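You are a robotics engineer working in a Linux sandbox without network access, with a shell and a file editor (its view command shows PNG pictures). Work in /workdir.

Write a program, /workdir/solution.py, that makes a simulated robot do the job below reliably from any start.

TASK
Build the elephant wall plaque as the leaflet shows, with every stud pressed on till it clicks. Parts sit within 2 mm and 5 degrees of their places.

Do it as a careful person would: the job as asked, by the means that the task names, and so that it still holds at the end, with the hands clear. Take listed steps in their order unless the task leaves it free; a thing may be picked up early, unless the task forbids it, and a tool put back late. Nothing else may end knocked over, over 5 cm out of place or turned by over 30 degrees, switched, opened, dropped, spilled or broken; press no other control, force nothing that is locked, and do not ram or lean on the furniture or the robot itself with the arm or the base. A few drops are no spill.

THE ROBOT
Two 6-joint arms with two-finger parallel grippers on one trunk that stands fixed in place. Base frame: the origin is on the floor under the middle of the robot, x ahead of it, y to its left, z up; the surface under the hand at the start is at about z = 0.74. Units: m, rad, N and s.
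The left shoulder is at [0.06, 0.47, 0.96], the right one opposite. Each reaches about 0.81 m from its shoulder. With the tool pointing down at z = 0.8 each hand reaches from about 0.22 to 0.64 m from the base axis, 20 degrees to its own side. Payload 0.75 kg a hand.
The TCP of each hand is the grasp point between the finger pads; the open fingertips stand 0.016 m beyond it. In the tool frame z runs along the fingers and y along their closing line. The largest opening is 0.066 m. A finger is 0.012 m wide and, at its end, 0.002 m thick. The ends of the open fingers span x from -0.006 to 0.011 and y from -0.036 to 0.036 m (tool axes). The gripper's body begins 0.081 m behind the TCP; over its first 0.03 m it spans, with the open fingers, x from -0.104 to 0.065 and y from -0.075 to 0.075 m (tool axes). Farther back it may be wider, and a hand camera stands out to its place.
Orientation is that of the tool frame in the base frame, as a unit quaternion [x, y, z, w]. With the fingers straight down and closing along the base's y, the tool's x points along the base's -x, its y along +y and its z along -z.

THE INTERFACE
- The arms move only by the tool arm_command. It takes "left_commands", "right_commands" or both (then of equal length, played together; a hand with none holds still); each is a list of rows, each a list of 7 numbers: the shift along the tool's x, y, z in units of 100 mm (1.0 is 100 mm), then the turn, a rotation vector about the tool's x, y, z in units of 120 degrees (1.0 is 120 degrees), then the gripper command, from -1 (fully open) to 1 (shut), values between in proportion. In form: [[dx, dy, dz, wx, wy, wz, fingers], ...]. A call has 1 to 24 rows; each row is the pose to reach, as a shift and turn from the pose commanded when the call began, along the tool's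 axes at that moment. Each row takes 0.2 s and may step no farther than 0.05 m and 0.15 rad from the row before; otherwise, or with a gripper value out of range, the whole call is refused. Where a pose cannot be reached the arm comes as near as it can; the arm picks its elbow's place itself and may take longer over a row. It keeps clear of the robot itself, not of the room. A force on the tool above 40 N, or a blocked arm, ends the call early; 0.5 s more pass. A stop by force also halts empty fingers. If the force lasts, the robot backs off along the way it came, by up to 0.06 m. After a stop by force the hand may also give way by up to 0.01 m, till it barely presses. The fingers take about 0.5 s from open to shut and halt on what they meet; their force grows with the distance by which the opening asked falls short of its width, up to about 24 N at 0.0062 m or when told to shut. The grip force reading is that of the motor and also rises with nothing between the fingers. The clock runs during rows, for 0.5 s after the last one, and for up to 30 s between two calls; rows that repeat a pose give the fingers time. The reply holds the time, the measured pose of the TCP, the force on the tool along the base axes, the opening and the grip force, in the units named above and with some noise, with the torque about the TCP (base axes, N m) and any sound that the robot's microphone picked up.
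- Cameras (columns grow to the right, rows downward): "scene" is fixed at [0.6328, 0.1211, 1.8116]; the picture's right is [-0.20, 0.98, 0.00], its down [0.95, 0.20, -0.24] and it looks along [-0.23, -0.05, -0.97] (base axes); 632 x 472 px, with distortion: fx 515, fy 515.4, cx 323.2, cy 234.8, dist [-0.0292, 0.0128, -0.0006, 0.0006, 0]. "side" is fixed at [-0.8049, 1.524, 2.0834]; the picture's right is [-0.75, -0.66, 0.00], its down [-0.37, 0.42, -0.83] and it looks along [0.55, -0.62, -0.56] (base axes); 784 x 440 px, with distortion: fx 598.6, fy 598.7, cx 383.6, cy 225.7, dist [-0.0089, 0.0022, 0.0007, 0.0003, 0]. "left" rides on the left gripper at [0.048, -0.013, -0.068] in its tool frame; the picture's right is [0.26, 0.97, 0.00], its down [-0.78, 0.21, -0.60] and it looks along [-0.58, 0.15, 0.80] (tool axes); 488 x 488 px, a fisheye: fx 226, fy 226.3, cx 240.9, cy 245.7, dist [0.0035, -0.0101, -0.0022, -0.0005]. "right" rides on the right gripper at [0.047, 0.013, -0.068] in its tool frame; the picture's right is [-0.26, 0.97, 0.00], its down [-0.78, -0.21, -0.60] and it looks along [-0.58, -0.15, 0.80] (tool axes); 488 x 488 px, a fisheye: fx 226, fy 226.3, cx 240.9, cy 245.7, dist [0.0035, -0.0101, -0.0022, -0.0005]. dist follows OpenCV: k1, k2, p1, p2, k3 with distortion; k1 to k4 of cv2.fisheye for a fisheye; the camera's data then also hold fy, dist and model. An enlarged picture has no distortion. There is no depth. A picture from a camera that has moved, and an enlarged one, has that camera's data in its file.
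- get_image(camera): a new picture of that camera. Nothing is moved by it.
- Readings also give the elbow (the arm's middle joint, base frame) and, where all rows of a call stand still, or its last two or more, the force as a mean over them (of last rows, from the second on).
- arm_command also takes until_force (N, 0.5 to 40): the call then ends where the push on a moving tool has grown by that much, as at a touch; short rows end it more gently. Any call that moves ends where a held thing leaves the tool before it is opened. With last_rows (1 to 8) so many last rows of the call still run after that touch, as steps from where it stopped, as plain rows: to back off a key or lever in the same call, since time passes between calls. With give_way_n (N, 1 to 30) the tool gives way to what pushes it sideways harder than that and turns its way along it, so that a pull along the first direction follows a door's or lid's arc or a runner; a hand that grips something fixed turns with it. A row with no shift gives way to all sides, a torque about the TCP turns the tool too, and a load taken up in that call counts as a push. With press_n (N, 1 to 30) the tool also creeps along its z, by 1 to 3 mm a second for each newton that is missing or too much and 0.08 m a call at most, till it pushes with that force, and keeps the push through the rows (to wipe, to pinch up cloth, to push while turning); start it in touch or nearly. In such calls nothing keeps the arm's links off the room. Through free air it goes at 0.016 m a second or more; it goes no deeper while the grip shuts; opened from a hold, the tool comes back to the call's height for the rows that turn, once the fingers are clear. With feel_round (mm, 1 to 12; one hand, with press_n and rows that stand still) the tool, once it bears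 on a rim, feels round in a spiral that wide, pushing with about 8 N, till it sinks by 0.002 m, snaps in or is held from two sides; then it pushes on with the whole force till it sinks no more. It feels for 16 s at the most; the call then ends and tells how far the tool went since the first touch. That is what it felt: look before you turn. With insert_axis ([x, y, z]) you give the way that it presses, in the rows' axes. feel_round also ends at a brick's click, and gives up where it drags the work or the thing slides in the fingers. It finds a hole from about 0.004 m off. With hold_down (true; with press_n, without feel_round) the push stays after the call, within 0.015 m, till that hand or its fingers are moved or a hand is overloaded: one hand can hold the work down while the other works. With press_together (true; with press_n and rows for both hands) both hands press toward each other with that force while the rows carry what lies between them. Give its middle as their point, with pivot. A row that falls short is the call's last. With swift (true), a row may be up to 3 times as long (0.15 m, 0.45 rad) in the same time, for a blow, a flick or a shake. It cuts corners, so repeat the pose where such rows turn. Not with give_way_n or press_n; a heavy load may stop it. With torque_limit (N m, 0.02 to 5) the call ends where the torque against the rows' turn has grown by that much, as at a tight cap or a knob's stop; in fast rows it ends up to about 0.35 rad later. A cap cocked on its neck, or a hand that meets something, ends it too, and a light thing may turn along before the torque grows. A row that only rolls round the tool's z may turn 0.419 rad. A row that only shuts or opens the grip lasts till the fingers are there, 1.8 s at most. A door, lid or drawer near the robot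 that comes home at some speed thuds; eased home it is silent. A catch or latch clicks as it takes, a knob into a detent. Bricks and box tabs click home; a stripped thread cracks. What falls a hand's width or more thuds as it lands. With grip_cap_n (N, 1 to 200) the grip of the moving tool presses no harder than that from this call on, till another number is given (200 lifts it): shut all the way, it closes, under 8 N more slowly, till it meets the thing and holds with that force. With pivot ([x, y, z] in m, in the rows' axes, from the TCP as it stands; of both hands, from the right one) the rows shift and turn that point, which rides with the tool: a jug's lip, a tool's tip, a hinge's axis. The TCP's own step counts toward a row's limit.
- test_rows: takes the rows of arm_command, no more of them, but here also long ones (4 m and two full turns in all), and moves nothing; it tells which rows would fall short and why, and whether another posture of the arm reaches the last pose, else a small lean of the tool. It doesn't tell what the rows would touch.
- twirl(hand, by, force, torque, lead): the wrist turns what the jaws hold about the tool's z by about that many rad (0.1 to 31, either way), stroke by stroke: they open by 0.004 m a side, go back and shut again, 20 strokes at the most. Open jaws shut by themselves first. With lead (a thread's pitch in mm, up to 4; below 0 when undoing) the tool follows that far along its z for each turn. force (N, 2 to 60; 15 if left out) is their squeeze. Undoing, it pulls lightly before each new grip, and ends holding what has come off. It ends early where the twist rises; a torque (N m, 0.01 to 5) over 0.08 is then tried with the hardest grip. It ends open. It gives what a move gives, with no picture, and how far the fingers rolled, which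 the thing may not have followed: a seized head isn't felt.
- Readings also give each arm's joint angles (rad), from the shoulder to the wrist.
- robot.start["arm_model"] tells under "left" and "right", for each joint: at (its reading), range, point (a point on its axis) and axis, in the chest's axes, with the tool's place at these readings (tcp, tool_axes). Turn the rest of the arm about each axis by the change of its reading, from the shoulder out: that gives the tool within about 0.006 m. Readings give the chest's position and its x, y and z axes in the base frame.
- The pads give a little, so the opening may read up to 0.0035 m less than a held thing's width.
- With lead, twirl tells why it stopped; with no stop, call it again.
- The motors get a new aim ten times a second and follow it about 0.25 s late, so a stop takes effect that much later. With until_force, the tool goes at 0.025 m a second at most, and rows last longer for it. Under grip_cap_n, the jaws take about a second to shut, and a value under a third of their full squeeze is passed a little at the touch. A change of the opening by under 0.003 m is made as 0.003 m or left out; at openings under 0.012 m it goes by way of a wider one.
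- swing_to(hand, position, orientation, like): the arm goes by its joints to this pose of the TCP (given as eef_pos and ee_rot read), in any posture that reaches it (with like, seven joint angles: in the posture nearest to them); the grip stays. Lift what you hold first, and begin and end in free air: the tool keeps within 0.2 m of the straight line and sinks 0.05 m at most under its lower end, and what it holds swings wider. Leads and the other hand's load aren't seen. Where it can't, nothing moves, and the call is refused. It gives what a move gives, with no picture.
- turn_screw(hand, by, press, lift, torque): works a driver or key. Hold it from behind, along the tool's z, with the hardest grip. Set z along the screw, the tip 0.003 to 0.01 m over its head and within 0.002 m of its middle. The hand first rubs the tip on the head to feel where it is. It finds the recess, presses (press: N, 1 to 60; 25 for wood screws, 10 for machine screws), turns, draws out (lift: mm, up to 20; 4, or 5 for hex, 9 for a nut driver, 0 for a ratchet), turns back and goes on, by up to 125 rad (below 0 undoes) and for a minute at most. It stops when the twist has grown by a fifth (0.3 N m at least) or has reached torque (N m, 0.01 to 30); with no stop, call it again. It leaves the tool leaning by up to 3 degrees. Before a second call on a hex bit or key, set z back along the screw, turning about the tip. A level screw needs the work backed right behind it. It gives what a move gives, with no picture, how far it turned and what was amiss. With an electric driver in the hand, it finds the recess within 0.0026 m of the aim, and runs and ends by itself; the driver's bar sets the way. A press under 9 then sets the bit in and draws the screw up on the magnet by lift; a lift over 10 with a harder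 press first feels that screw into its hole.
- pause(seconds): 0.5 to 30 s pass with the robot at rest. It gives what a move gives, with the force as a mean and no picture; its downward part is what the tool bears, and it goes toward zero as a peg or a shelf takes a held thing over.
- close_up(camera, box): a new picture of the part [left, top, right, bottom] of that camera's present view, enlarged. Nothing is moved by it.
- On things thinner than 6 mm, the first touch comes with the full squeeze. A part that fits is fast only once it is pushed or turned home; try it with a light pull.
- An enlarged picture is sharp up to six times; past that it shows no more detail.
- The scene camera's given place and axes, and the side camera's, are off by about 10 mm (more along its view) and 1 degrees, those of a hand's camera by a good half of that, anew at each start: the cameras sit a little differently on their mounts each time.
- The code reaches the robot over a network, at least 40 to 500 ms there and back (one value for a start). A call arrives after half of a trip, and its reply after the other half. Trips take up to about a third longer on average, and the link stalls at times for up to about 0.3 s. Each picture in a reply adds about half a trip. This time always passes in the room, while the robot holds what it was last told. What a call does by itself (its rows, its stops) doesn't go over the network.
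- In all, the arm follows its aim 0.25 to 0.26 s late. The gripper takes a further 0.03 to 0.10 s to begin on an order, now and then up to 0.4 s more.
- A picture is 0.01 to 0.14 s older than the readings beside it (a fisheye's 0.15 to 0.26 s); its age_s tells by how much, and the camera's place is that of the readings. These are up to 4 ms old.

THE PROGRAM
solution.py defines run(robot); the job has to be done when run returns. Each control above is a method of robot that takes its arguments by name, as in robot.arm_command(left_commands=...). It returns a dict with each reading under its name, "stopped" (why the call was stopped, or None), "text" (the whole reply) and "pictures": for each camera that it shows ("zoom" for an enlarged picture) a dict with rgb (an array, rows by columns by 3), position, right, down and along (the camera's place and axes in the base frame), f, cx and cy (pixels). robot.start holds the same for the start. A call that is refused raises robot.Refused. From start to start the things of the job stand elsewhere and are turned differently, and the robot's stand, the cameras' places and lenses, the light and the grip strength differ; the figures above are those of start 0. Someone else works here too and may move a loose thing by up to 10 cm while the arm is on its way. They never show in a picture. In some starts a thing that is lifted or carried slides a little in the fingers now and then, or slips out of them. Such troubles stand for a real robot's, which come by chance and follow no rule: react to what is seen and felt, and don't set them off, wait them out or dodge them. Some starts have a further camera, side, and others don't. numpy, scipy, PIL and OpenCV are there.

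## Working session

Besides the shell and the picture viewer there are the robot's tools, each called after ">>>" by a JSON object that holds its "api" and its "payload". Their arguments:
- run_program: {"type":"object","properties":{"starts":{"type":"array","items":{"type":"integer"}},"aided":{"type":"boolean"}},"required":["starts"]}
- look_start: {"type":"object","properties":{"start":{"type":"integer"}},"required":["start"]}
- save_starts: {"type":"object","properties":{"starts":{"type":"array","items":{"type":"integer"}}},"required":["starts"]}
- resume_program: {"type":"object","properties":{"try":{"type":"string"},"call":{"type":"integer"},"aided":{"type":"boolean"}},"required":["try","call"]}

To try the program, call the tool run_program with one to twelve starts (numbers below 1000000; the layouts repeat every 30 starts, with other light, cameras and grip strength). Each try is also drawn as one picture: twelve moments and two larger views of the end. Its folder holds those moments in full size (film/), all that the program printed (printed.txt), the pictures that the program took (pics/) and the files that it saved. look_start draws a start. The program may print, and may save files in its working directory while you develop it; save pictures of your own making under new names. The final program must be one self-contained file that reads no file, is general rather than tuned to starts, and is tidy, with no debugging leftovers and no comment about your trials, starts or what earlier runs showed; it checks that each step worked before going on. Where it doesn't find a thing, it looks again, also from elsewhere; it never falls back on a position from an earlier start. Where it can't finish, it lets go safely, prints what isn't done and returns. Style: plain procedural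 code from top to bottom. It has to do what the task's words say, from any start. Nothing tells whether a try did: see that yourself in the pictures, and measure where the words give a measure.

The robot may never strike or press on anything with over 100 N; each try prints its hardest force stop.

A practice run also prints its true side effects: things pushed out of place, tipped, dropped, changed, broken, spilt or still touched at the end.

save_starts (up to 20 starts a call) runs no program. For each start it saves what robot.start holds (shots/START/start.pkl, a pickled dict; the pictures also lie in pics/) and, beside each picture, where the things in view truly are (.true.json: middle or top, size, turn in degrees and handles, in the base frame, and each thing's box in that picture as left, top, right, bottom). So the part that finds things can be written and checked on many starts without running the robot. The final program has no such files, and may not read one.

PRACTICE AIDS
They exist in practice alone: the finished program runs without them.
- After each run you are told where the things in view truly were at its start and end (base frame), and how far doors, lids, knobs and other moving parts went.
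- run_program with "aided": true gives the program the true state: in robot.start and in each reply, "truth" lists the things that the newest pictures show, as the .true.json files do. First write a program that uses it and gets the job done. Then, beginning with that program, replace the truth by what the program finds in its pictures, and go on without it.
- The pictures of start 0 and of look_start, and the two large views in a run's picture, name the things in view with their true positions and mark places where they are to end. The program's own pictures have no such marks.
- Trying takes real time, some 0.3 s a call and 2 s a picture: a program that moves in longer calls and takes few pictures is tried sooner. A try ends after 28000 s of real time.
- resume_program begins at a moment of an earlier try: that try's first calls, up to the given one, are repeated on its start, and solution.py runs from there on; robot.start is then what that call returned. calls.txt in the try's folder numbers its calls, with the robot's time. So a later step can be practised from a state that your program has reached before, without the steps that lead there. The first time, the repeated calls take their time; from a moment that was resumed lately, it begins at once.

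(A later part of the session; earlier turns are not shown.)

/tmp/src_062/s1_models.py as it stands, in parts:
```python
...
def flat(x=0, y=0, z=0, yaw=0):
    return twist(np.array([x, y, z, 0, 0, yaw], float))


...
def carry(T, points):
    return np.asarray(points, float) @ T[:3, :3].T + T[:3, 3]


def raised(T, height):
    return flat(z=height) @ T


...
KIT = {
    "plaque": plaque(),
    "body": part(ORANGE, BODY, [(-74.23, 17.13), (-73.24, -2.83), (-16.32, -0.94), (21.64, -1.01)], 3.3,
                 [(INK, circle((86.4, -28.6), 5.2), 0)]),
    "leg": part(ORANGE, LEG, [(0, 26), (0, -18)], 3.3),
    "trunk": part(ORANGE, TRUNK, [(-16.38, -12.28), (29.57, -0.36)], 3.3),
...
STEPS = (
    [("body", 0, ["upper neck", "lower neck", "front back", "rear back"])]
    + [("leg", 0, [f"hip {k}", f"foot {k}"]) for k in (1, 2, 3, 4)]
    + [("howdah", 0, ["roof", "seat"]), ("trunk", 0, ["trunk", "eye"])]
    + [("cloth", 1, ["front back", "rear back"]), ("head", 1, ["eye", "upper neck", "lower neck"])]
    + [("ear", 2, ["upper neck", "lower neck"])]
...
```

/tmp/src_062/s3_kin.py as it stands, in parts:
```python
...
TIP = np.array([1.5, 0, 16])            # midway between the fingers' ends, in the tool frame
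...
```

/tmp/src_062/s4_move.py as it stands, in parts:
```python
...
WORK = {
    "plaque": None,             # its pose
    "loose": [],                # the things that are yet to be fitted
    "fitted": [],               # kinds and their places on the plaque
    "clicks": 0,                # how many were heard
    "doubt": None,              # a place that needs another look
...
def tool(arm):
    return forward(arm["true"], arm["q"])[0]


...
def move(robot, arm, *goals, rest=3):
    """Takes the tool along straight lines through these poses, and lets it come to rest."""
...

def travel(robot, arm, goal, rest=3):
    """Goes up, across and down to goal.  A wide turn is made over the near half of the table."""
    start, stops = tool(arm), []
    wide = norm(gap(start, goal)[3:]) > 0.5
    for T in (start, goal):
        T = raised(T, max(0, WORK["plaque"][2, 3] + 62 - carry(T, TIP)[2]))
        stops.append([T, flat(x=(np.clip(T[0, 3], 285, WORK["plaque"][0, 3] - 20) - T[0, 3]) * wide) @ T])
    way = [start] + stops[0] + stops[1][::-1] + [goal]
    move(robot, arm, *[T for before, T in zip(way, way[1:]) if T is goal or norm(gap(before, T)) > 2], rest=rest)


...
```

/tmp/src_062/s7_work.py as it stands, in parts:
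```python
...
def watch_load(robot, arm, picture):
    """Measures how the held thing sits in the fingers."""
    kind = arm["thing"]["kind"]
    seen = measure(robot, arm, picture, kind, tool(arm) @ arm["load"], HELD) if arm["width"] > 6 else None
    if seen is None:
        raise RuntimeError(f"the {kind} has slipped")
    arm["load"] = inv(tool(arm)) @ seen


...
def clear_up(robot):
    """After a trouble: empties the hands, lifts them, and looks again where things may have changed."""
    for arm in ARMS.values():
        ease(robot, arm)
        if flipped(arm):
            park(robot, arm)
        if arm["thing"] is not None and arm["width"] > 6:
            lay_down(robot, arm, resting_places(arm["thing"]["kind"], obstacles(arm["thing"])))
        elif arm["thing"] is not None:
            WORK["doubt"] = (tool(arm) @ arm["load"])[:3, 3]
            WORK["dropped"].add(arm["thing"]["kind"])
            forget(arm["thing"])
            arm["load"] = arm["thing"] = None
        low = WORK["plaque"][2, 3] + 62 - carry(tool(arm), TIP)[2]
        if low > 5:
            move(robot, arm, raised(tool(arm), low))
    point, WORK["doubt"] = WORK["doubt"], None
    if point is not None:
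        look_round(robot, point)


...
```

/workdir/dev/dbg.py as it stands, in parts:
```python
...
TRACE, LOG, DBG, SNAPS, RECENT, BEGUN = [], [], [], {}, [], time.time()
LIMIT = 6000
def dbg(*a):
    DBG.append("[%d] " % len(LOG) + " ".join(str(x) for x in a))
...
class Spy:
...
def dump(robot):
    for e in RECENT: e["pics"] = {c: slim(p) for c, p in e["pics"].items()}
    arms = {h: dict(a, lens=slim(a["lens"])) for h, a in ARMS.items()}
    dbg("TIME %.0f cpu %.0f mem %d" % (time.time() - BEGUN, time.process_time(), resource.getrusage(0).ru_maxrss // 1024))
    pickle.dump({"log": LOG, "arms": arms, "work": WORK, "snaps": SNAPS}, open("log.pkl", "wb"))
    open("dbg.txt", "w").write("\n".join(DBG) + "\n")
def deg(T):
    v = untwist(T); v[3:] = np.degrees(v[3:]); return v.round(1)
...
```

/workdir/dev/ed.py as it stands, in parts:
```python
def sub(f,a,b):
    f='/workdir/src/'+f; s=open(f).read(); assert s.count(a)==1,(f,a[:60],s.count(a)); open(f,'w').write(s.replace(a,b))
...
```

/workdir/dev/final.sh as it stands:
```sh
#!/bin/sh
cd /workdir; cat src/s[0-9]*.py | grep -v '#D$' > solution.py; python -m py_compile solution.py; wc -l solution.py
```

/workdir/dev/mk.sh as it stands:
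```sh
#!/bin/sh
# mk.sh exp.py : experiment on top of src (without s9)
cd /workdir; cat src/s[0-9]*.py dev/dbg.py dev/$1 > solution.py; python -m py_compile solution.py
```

```bash
cd /workdir/dev && cat > e_.py <<'EOF'
from ed import *
sub('s4_move.py','''def travel(robot, arm, goal, rest=3):''','''def headroom(arm, T):
    """How far the tool has to rise from T for the fingertips and the held thing to clear all pins."""
    lowest = carry(T, TIP)[2]
    if arm["thing"] is not None:
        rims = carry(T @ arm["load"], KIT[arm["thing"]["kind"]]["rims"].reshape(-1, 3))
        lowest = min(lowest, rims[:, 2].min() + 5) - arm["thing"].get("askew", 0) * np.ptp(rims, axis=0).max() / 3
    return max(0, WORK["plaque"][2, 3] + 62 - lowest)


def travel(robot, arm, goal, rest=3):''')
sub('s4_move.py','''raised(T, max(0, WORK["plaque"][2, 3] + 62 - carry(T, TIP)[2]))''','''raised(T, headroom(arm, T))''')
sub('s7_work.py','''        low = WORK["plaque"][2, 3] + 62 - carry(tool(arm), TIP)[2]
        if low > 5:
            move(robot, arm, raised(tool(arm), low))''','''        if headroom(arm, tool(arm)) > 5:
            move(robot, arm, raised(tool(arm), headroom(arm, tool(arm))))''')
sub('s7_work.py','''    if seen is None:
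        raise RuntimeError(f"the {kind} has slipped")''','''    arm["thing"]["askew"] = seen is None
    if seen is None:
        raise RuntimeError(f"the {kind} has slipped")''')
EOF
python e_.py; cd ..; grep -n '"thing"\] *=\|"thing"\] = \|arm\["load"\], arm' src/*.py; cat dev/full.py; sed -n 10,20p src/s5_look.py; ls runs/062_start153/pics | sort -n | awk -F_ '$1>128 && $1<215' | grep png | tr '\n' ' '
```

```text
src/s7_work.py:164:    arm["load"], arm["thing"] = inv(tool(arm)) @ thing["T"], thing
src/s7_work.py:245:    WORK["doubt"], WORK["tipped"], arm["load"], arm["thing"] = end[:3, 3], [], None, None
src/s7_work.py:347:    arm["load"] = arm["thing"] = None
src/s7_work.py:529:            arm["load"] = arm["thing"] = None
job = run
def run(robot):
    robot = Spy(robot)
    try:
        job(robot)
    except BaseException as e:
        import traceback; print(traceback.format_exc()[-400:])
    finally:
        dump(robot)
RINGS = [(5, 6), (3, 6), (2, 4), (1.5, 3)]
ROUGHLY = (20, 20, 20, 0.05, 0.05, 0.1)             # how far off a first guess at the plaque may be
ASKEW = np.array([6, 6, 6, 0.25, 0.25, 0.15])       # how far off a thing may be after a mishap
ALIKE = np.array([1, 1, 0, 0, 0, 30]) / 15          # scales the gap between two sightings of one thing to under 1
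WELL_SEEN = 0.32                                    # a sighting of less merit is only a guess
# The tool's poses over the plaque for calibrating: outward, across, height, roll and lean (degrees).
ROUND = ((-70, 0, 190, 0, 0), (-20, 70, 120, -70, 0), (0, 30, 110, -155, -20), (-90, 20, 130, -20, 10),
         (-20, -30, 100, 10, 20), (-20, -70, 110, 70, 0), (20, -10, 120, 150, -25), (0, 0, 95, 30, -10))


def shoot(robot, arm):
130_left.png 131_zoom.png 132_zoom.png 165_left.png 166_zoom.png 167_zoom.png 171_left.png 174_left.png 178_left.png 179_zoom.png 180_zoom.png 194_left.png 
```

```bash
cd /workdir && cat > dev/y9.py <<'EOF'
job = run
LIMIT = 1300
_sink, MISSED = sink, set()
del STEPS[10:]
def sink(robot, arm, goal, point, gates, room, force=7, skid=np.inf):
    n = len(WORK["fitted"])
    if force == 8 and n not in MISSED and n not in (2, 3, 4):
        MISSED.add(n); dbg("MISS ON PURPOSE", STEPS[n][0], deg(WORK["plaque"]))
        a = np.random.default_rng().uniform(0, 6.3)
        left = _sink(robot, arm, flat(3.2 * np.cos(a), 3.2 * np.sin(a)) @ goal, point, gates, room, force, skid)
        dbg("MISS left %.1f" % left)
        return max(left, 3)
    return _sink(robot, arm, goal, point, gates, room, force, skid)
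def run(robot):
    robot = Spy(robot)
    try:
        job(robot)
    except BaseException as e:
        import traceback; print(traceback.format_exc()[-600:])
    finally:
        dump(robot)
EOF
sh dev/mk.sh y9.py; rm -rf runs/056* runs/059* runs/061*
```

```text
(no output)
```

>>> {"api": "run_program", "payload": {"starts": [153,148,151,145]}}

```text
start 153: the program ran to its end; ended at 941 s after 686 calls; force stops 0; side effects: none; picture: runs/063_start153/film.png
truly, at the start (base frame, m): elephant plaque middle [0.397, 0.086, 0.765], turned -95.0 degrees; elephant body middle [0.292, 0.418, 0.75], turned -89.0 degrees; elephant trunk middle [0.391, 0.481, 0.75], turned -89.0 degrees; red howdah middle [0.493, -0.192, 0.75], turned -88.0 degrees; elephant head middle [0.393, 0.357, 0.75], turned -89.0 degrees; saddle cloth middle [0.502, 0.376, 0.75], turned -64.0 degrees; elephant ear middle [0.657, 0.392, 0.745], turned -152.0 degrees; elephant leg middle [0.298, -0.181, 0.75], turned -88.0 degrees; elephant leg middle [0.299, -0.237, 0.75], turned -88.0 degrees; elephant leg middle [0.301, -0.293, 0.75], turned -88.0 degrees; elephant leg middle [0.303, -0.349, 0.75], turned -88.0 degrees; mirror stud middle [0.421, -0.178, 0.75], turned -88.0 degrees; mirror stud middle [0.434, -0.224, 0.75], turned -61.0 degrees; mirror stud middle [0.466, -0.267, 0.75], turned -26.0 degrees; mirror stud middle [0.425, -0.31, 0.75], turned -88.0 degrees; mirror stud middle [0.427, -0.352, 0.75], turned -88.0 degrees
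truly, at the end (base frame, m): elephant plaque middle [0.398, 0.09, 0.765], turned -95.0 degrees; elephant body middle [0.4, 0.051, 0.758], turned -95.0 degrees; elephant trunk middle [0.432, 0.185, 0.758], turned -95.0 degrees; red howdah middle [0.458, 0.045, 0.758], turned -95.0 degrees; elephant head middle [0.419, 0.143, 0.768], turned -96.0 degrees; saddle cloth middle [0.407, 0.05, 0.768], turned -95.0 degrees; elephant ear middle [0.414, 0.121, 0.778], turned -95.0 degrees; elephant leg middle [0.349, 0.082, 0.758], turned -97.0 degrees; elephant leg middle [0.344, -0.001, 0.758], turned -85.0 degrees; elephant leg middle [0.345, 0.038, 0.758], turned -93.0 degrees; elephant leg middle [0.353, 0.123, 0.758], turned -104.0 degrees; mirror stud middle [0.421, -0.178, 0.75], turned -88.0 degrees; mirror stud middle [0.434, -0.224, 0.75], turned -61.0 degrees; mirror stud middle [0.466, -0.267, 0.75], turned -26.0 degrees; mirror stud middle [0.425, -0.31, 0.75], turned -88.0 degrees; mirror stud middle [0.427, -0.352, 0.75], turned -88.0 degrees
The plaque is built.

start 148: the program ran to its end; ended at 940 s after 745 calls; force stops 0; side effects: none; picture: runs/063_start148/film.png
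truly, at the start (base frame, m): elephant plaque middle [0.385, 0.023, 0.765], turned -82.0 degrees; elephant body middle [0.233, 0.35, 0.75], turned -84.0 degrees; elephant trunk middle [0.326, 0.423, 0.75], turned -84.0 degrees; red howdah middle [0.426, -0.223, 0.75], turned -83.0 degrees; elephant head middle [0.339, 0.299, 0.75], turned -84.0 degrees; saddle cloth middle [0.586, 0.31, 0.745], turned -119.0 degrees; elephant ear middle [0.415, 0.311, 0.75], turned 151.0 degrees; elephant leg middle [0.23, -0.229, 0.75], turned -83.0 degrees; elephant leg middle [0.237, -0.285, 0.75], turned -83.0 degrees; elephant leg middle [0.244, -0.341, 0.75], turned -83.0 degrees; elephant leg middle [0.25, -0.396, 0.75], turned -83.0 degrees; mirror stud middle [0.353, -0.216, 0.75], turned -83.0 degrees; mirror stud middle [0.414, -0.281, 0.75], turned -163.0 degrees; mirror stud middle [0.363, -0.304, 0.75], turned -83.0 degrees; mirror stud middle [0.369, -0.347, 0.75], turned -83.0 degrees; mirror stud middle [0.374, -0.389, 0.75], turned -83.0 degrees
truly, at the end (base frame, m): elephant plaque middle [0.377, 0.026, 0.765], turned -81.0 degrees; elephant body middle [0.389, -0.011, 0.758], turned -81.0 degrees; elephant trunk middle [0.389, 0.126, 0.758], turned -81.0 degrees; red howdah middle [0.447, -0.003, 0.758], turned -81.0 degrees; elephant head middle [0.386, 0.082, 0.768], turned -81.0 degrees; saddle cloth middle [0.396, -0.011, 0.768], turned -81.0 degrees; elephant ear middle [0.386, 0.06, 0.778], turned -81.0 degrees; elephant leg middle [0.326, 0.048, 0.758], turned -91.0 degrees; elephant leg middle [0.339, -0.036, 0.758], turned -79.0 degrees; elephant leg middle [0.332, 0.007, 0.758], turned -84.0 degrees; elephant leg middle [0.347, -0.075, 0.758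], turned -71.0 degrees; mirror stud middle [0.353, -0.216, 0.75], turned -83.0 degrees; mirror stud middle [0.414, -0.281, 0.75], turned -163.0 degrees; mirror stud middle [0.363, -0.304, 0.75], turned -83.0 degrees; mirror stud middle [0.369, -0.347, 0.75], turned -83.0 degrees; mirror stud middle [0.374, -0.389, 0.75], turned -83.0 degrees
Trying again: the cloth has slipped.
Trying again: the head isn't where it was.
Trying again: the ear isn't where it was.
The plaque is built.

start 151: the program ran to its end; ended at 1000 s after 773 calls; force stops 0; side effects: none; picture: runs/063_start151/film.png
truly, at the start (base frame, m): elephant plaque middle [0.391, 0.117, 0.765], turned 102.0 degrees; elephant body middle [0.336, 0.442, 0.75], turned -89.0 degrees; elephant trunk middle [0.435, 0.506, 0.75], turned -89.0 degrees; red howdah middle [0.553, -0.132, 0.75], turned -89.0 degrees; elephant head middle [0.438, 0.382, 0.75], turned -89.0 degrees; saddle cloth middle [0.531, 0.483, 0.75], turned -112.0 degrees; elephant ear middle [0.691, 0.377, 0.745], turned -16.0 degrees; elephant leg middle [0.358, -0.119, 0.75], turned -89.0 degrees; elephant leg middle [0.345, -0.166, 0.75], turned -89.0 degrees; elephant leg middle [0.36, -0.231, 0.75], turned -89.0 degrees; elephant leg middle [0.361, -0.287, 0.75], turned -89.0 degrees; mirror stud middle [0.481, -0.118, 0.75], turned -89.0 degrees; mirror stud middle [0.482, -0.161, 0.75], turned -89.0 degrees; mirror stud middle [0.515, -0.209, 0.75], turned -80.0 degrees; mirror stud middle [0.484, -0.249, 0.75], turned -89.0 degrees; mirror stud middle [0.485, -0.291, 0.75], turned -89.0 degrees
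truly, at the end (base frame, m): elephant plaque middle [0.393, 0.115, 0.765], turned 102.0 degrees; elephant body middle [0.38, 0.151, 0.758], turned 102.0 degrees; elephant trunk middle [0.388, 0.015, 0.758], turned 103.0 degrees; red howdah middle [0.322, 0.14, 0.758], turned 102.0 degrees; elephant head middle [0.388, 0.059, 0.768], turned 102.0 degrees; saddle cloth middle [0.372, 0.151, 0.768], turned 102.0 degrees; elephant ear middle [0.387, 0.08, 0.778], turned 102.0 degrees; elephant leg middle [0.445, 0.096, 0.758], turned 93.0 degrees; elephant leg middle [0.437, 0.137, 0.758], turned 100.0 degrees; elephant leg middle [0.418, 0.218, 0.758], turned 112.0 degrees; elephant leg middle [0.428, 0.18, 0.758], turned 104.0 degrees; mirror stud middle [0.481, -0.117, 0.75], turned -89.0 degrees; mirror stud middle [0.482, -0.161, 0.75], turned -89.0 degrees; mirror stud middle [0.515, -0.209, 0.75], turned -80.0 degrees; mirror stud middle [0.484, -0.249, 0.75], turned -89.0 degrees; mirror stud middle [0.485, -0.291, 0.75], turned -89.0 degrees
Trying again: a tray's rim is in the way beside the ear.
The plaque is built.

start 145: the program ran to its end; ended at 852 s after 740 calls; force stops 0; side effects: none; picture: runs/063_start145/film.png
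truly, at the start (base frame, m): elephant plaque middle [0.392, 0.02, 0.765], turned -89.0 degrees; elephant body middle [0.269, 0.351, 0.75], turned -88.0 degrees; elephant trunk middle [0.367, 0.416, 0.75], turned -88.0 degrees; red howdah middle [0.485, -0.247, 0.75], turned 7.0 degrees; elephant head middle [0.371, 0.292, 0.75], turned -88.0 degrees; saddle cloth middle [0.492, 0.387, 0.75], turned -164.0 degrees; elephant ear middle [0.599, 0.287, 0.745], turned 21.0 degrees; elephant leg middle [0.279, -0.206, 0.75], turned -109.0 degrees; elephant leg middle [0.297, -0.269, 0.75], turned -90.0 degrees; elephant leg middle [0.297, -0.325, 0.75], turned -90.0 degrees; elephant leg middle [0.297, -0.381, 0.75], turned -90.0 degrees; mirror stud middle [0.437, -0.19, 0.75], turned -58.0 degrees; mirror stud middle [0.425, -0.226, 0.75], turned 5.0 degrees; mirror stud middle [0.439, -0.314, 0.75], turned 59.0 degrees; mirror stud middle [0.42, -0.346, 0.75], turned -90.0 degrees; mirror stud middle [0.42, -0.388, 0.75], turned -90.0 degrees
truly, at the end (base frame, m): elephant plaque middle [0.386, 0.028, 0.765], turned -91.0 degrees; elephant body middle [0.392, -0.01, 0.758], turned -91.0 degrees; elephant trunk middle [0.414, 0.125, 0.758], turned -91.0 degrees; red howdah middle [0.45, -0.012, 0.758], turned -92.0 degrees; elephant head middle [0.404, 0.082, 0.768], turned -92.0 degrees; saddle cloth middle [0.399, -0.011, 0.768], turned -91.0 degrees; elephant ear middle [0.401, 0.06, 0.778], turned -92.0 degrees; elephant leg middle [0.338, -0.026, 0.758], turned -89.0 degrees; elephant leg middle [0.34, 0.058, 0.758], turned -100.0 degrees; elephant leg middle [0.339, -0.066, 0.758], turned -81.0 degrees; elephant leg middle [0.339, 0.017, 0.758], turned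 -93.0 degrees; mirror stud middle [0.437, -0.19, 0.75], turned -58.0 degrees; mirror stud middle [0.425, -0.226, 0.75], turned 5.0 degrees; mirror stud middle [0.439, -0.314, 0.75], turned 59.0 degrees; mirror stud middle [0.42, -0.346, 0.75], turned -90.0 degrees; mirror stud middle [0.42, -0.388, 0.75], turned -90.0 degrees
Trying again: the body has slipped.
Trying again: the body can't be laid down there.
Trying again: the body can't be laid down there.
Trying again: the body can't be laid down there.
The plaque is built.
```

```bash
cd /workdir && grep -n -A48 -m1 'MISS ON' runs/063_start145/dbg.txt | grep -v 'plaque [0-9]\|TIME' | cut -c1-260 | head -36
```

```text
38:[113] MISS ON PURPOSE body [408.2  20.2 759.4  -0.1  -0.1 -86.6]
39-[136] sink s501 45.8/4.4/3 40.6/0.7/1 40.7/0.7/0 40.3/0.7/2 40.4/1.3/2 40.3/1.5/2 40.3/1.9/1 39.5/1.4/-0 38.6/1.6/0 37.0/0.7/-0 36.8/0.7/1 36.7/0.3/2 35.2/0.4/3 33.8/1.4/2 33.5/1.7/3 33.2/1.7/4 33.0/1.6/4 33.0/1.6/3 32.9/2.0/6 32.9/2.1/4 32.9/2.1/5 32.9/2.0
40-[136] MISS left 32.5
42-[140] measure body outline 158 0.84 [-0.1 -0.5 -4.4  0.7  7.5 -0.7] lines 441 0.97 [-0.2 -0.5 -4.6  0.3  7.5 -0.7]
43-[140] STUCK [37.47 36.95 31.26 27.43] [ 4.   0.6 29.6  1.2  5.8 -0.9]
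44-[140] overhang 0.0
46-[144] measure body outline 159 0.84 [ 0.1  0.2  0.2  0.   0.1 -0. ] lines 443 0.98 [ 0.   0.1 -0.   0.   0.   0. ]
47-[144] lined up [-1.8 -2.  38.5 -0.2  0.7 -0.1]
49-[153] sink s487 39.1/2.7/-1 38.8/2.6/-0 40.0/1.9/1 40.7/0.6/2 40.8/0.5/1 34.5/0.4/3 33.4/0.6/4 30.4/1.9/6 29.9/2.1/7 29.9/2.2/8
51-[157] measure body outline 164 0.72 [ 0.  -0.2 -5.7  0.4  9.6 -0.5] lines 484 0.96 [-0.1 -0.3 -5.9  0.3  9.4 -0.4]
52-[157] STUCK [36.67 36.55 27.21 20.99] [ 1.5 -0.1 24.4 -0.1  9.4 -0.5]
53-[157] overhang 0.0
55-[161] measure body outline 78 0.31 [-1.  -2.1 -2.5 -0.3  6.2 -3. ] lines 170 0.26 [-0.8 -1.6 -5.2 -2.9  8.5 -2.1]
56-[161] TROUBLE the body has slipped
58-[164] shifted 196 0.38 [37.4 -2.7 -2.  -0.2  0.8 -1.2]
59-[166] measure body outline 84 0.35 [ 1.2 -3.7 -2.7  3.5  7.3 -3.2] lines 509 0.78 [ -0.9  -1.4 -13.6  -1.8  19.3  -1.8]
60-[168] sink s385 16.4/2.8/4 15.9/5.3/13
61-[168] TROUBLE the body can't be laid down there
62-[173] measure body outline 164 0.61 [-0.1  0.1  0.8  0.1  0.1 -0.1] lines 503 0.78 [ 0.   0.2  0.2 -0.1  0.  -0. ]
63-[175] sink s382 15.3/0.9/6 15.3/2.9/21
64-[175] TROUBLE the body can't be laid down there
65-[180] measure body outline 162 0.60 [-0.1 -0.   0.6  0.2  0.1 -0.1] lines 499 0.78 [0. 0. 0. 0. 0. 0.]
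66-[182] sink s384 15.5/1.4/6 16.1/3.8/18
67-[182] TROUBLE the body can't be laid down there
68-[187] measure body outline 171 0.63 [-0.2 -0.1  0.7  0.2  0.  -0.2] lines 506 0.79 [-0.  0.  0. -0. -0. -0.]
69-[188] sink s383 16.1/3.4/9
70-[193] PLAN body left 0.9 -17.0 final at [-45.   0.] 4
71-[197] measure body outline 167 0.82 [-0.6 -0.6  0.8 -0.2 -0.2 -0.1] lines 474 0.94 [-0.4 -0.7  0.  -0.2  0.  -0. ]
73-[201] measure body outline 159 0.86 [-0.   0.2  0.6 -0.1 -0.  -0.1] lines 447 0.98 [ 0.   0.1 -0.  -0.1  0.  -0. ]
74-[205] sink s396 16.4/0.6/3 11.8/0.8/3 7.0/0.7/3 2.4/0.9/4 0.2/1.2/4
75-[206] picked body left 0.2 width 54.1/54.8
76-[210] measure body outline 153 0.83 [ 0.8  0.8  0.3  0.3 -0.3 -0.6] lines 430 0.95 [ 0.8  0.8 -0.2  0.1 -0.3 -0.6]
78-[214] measure body outline 159 0.86 [-0.1  0.1  0.1  0.1  0.   0. ] lines 438 0.97 [-0.1  0.  -0.1  0.   0.  -0. ]
79-[214] overhang 0.0
81-[218] measure body outline 159 0.86 [-0.1 -0.   0.1 -0.1  0.   0. ] lines 440 0.97 [-0.1 -0.1 -0.1 -0.   0.1 -0. ]
82-[218] lined up [-0.3  0.6 45.5 -0.1  0.2 -0.1]
```

```bash
cd /workdir && sh dev/final.sh && cp solution.py /tmp/final_064.py && sed -i 's/^LIMIT = 6000/LIMIT = 2400/' dev/dbg.py && sh dev/mk.sh full.py; rm -rf runs/063*; for s in 144 145 146 147 148 149 150 151 152 154 155; do rm -rf runs/062_start$s/pics; done
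```

```text
2114 solution.py
```

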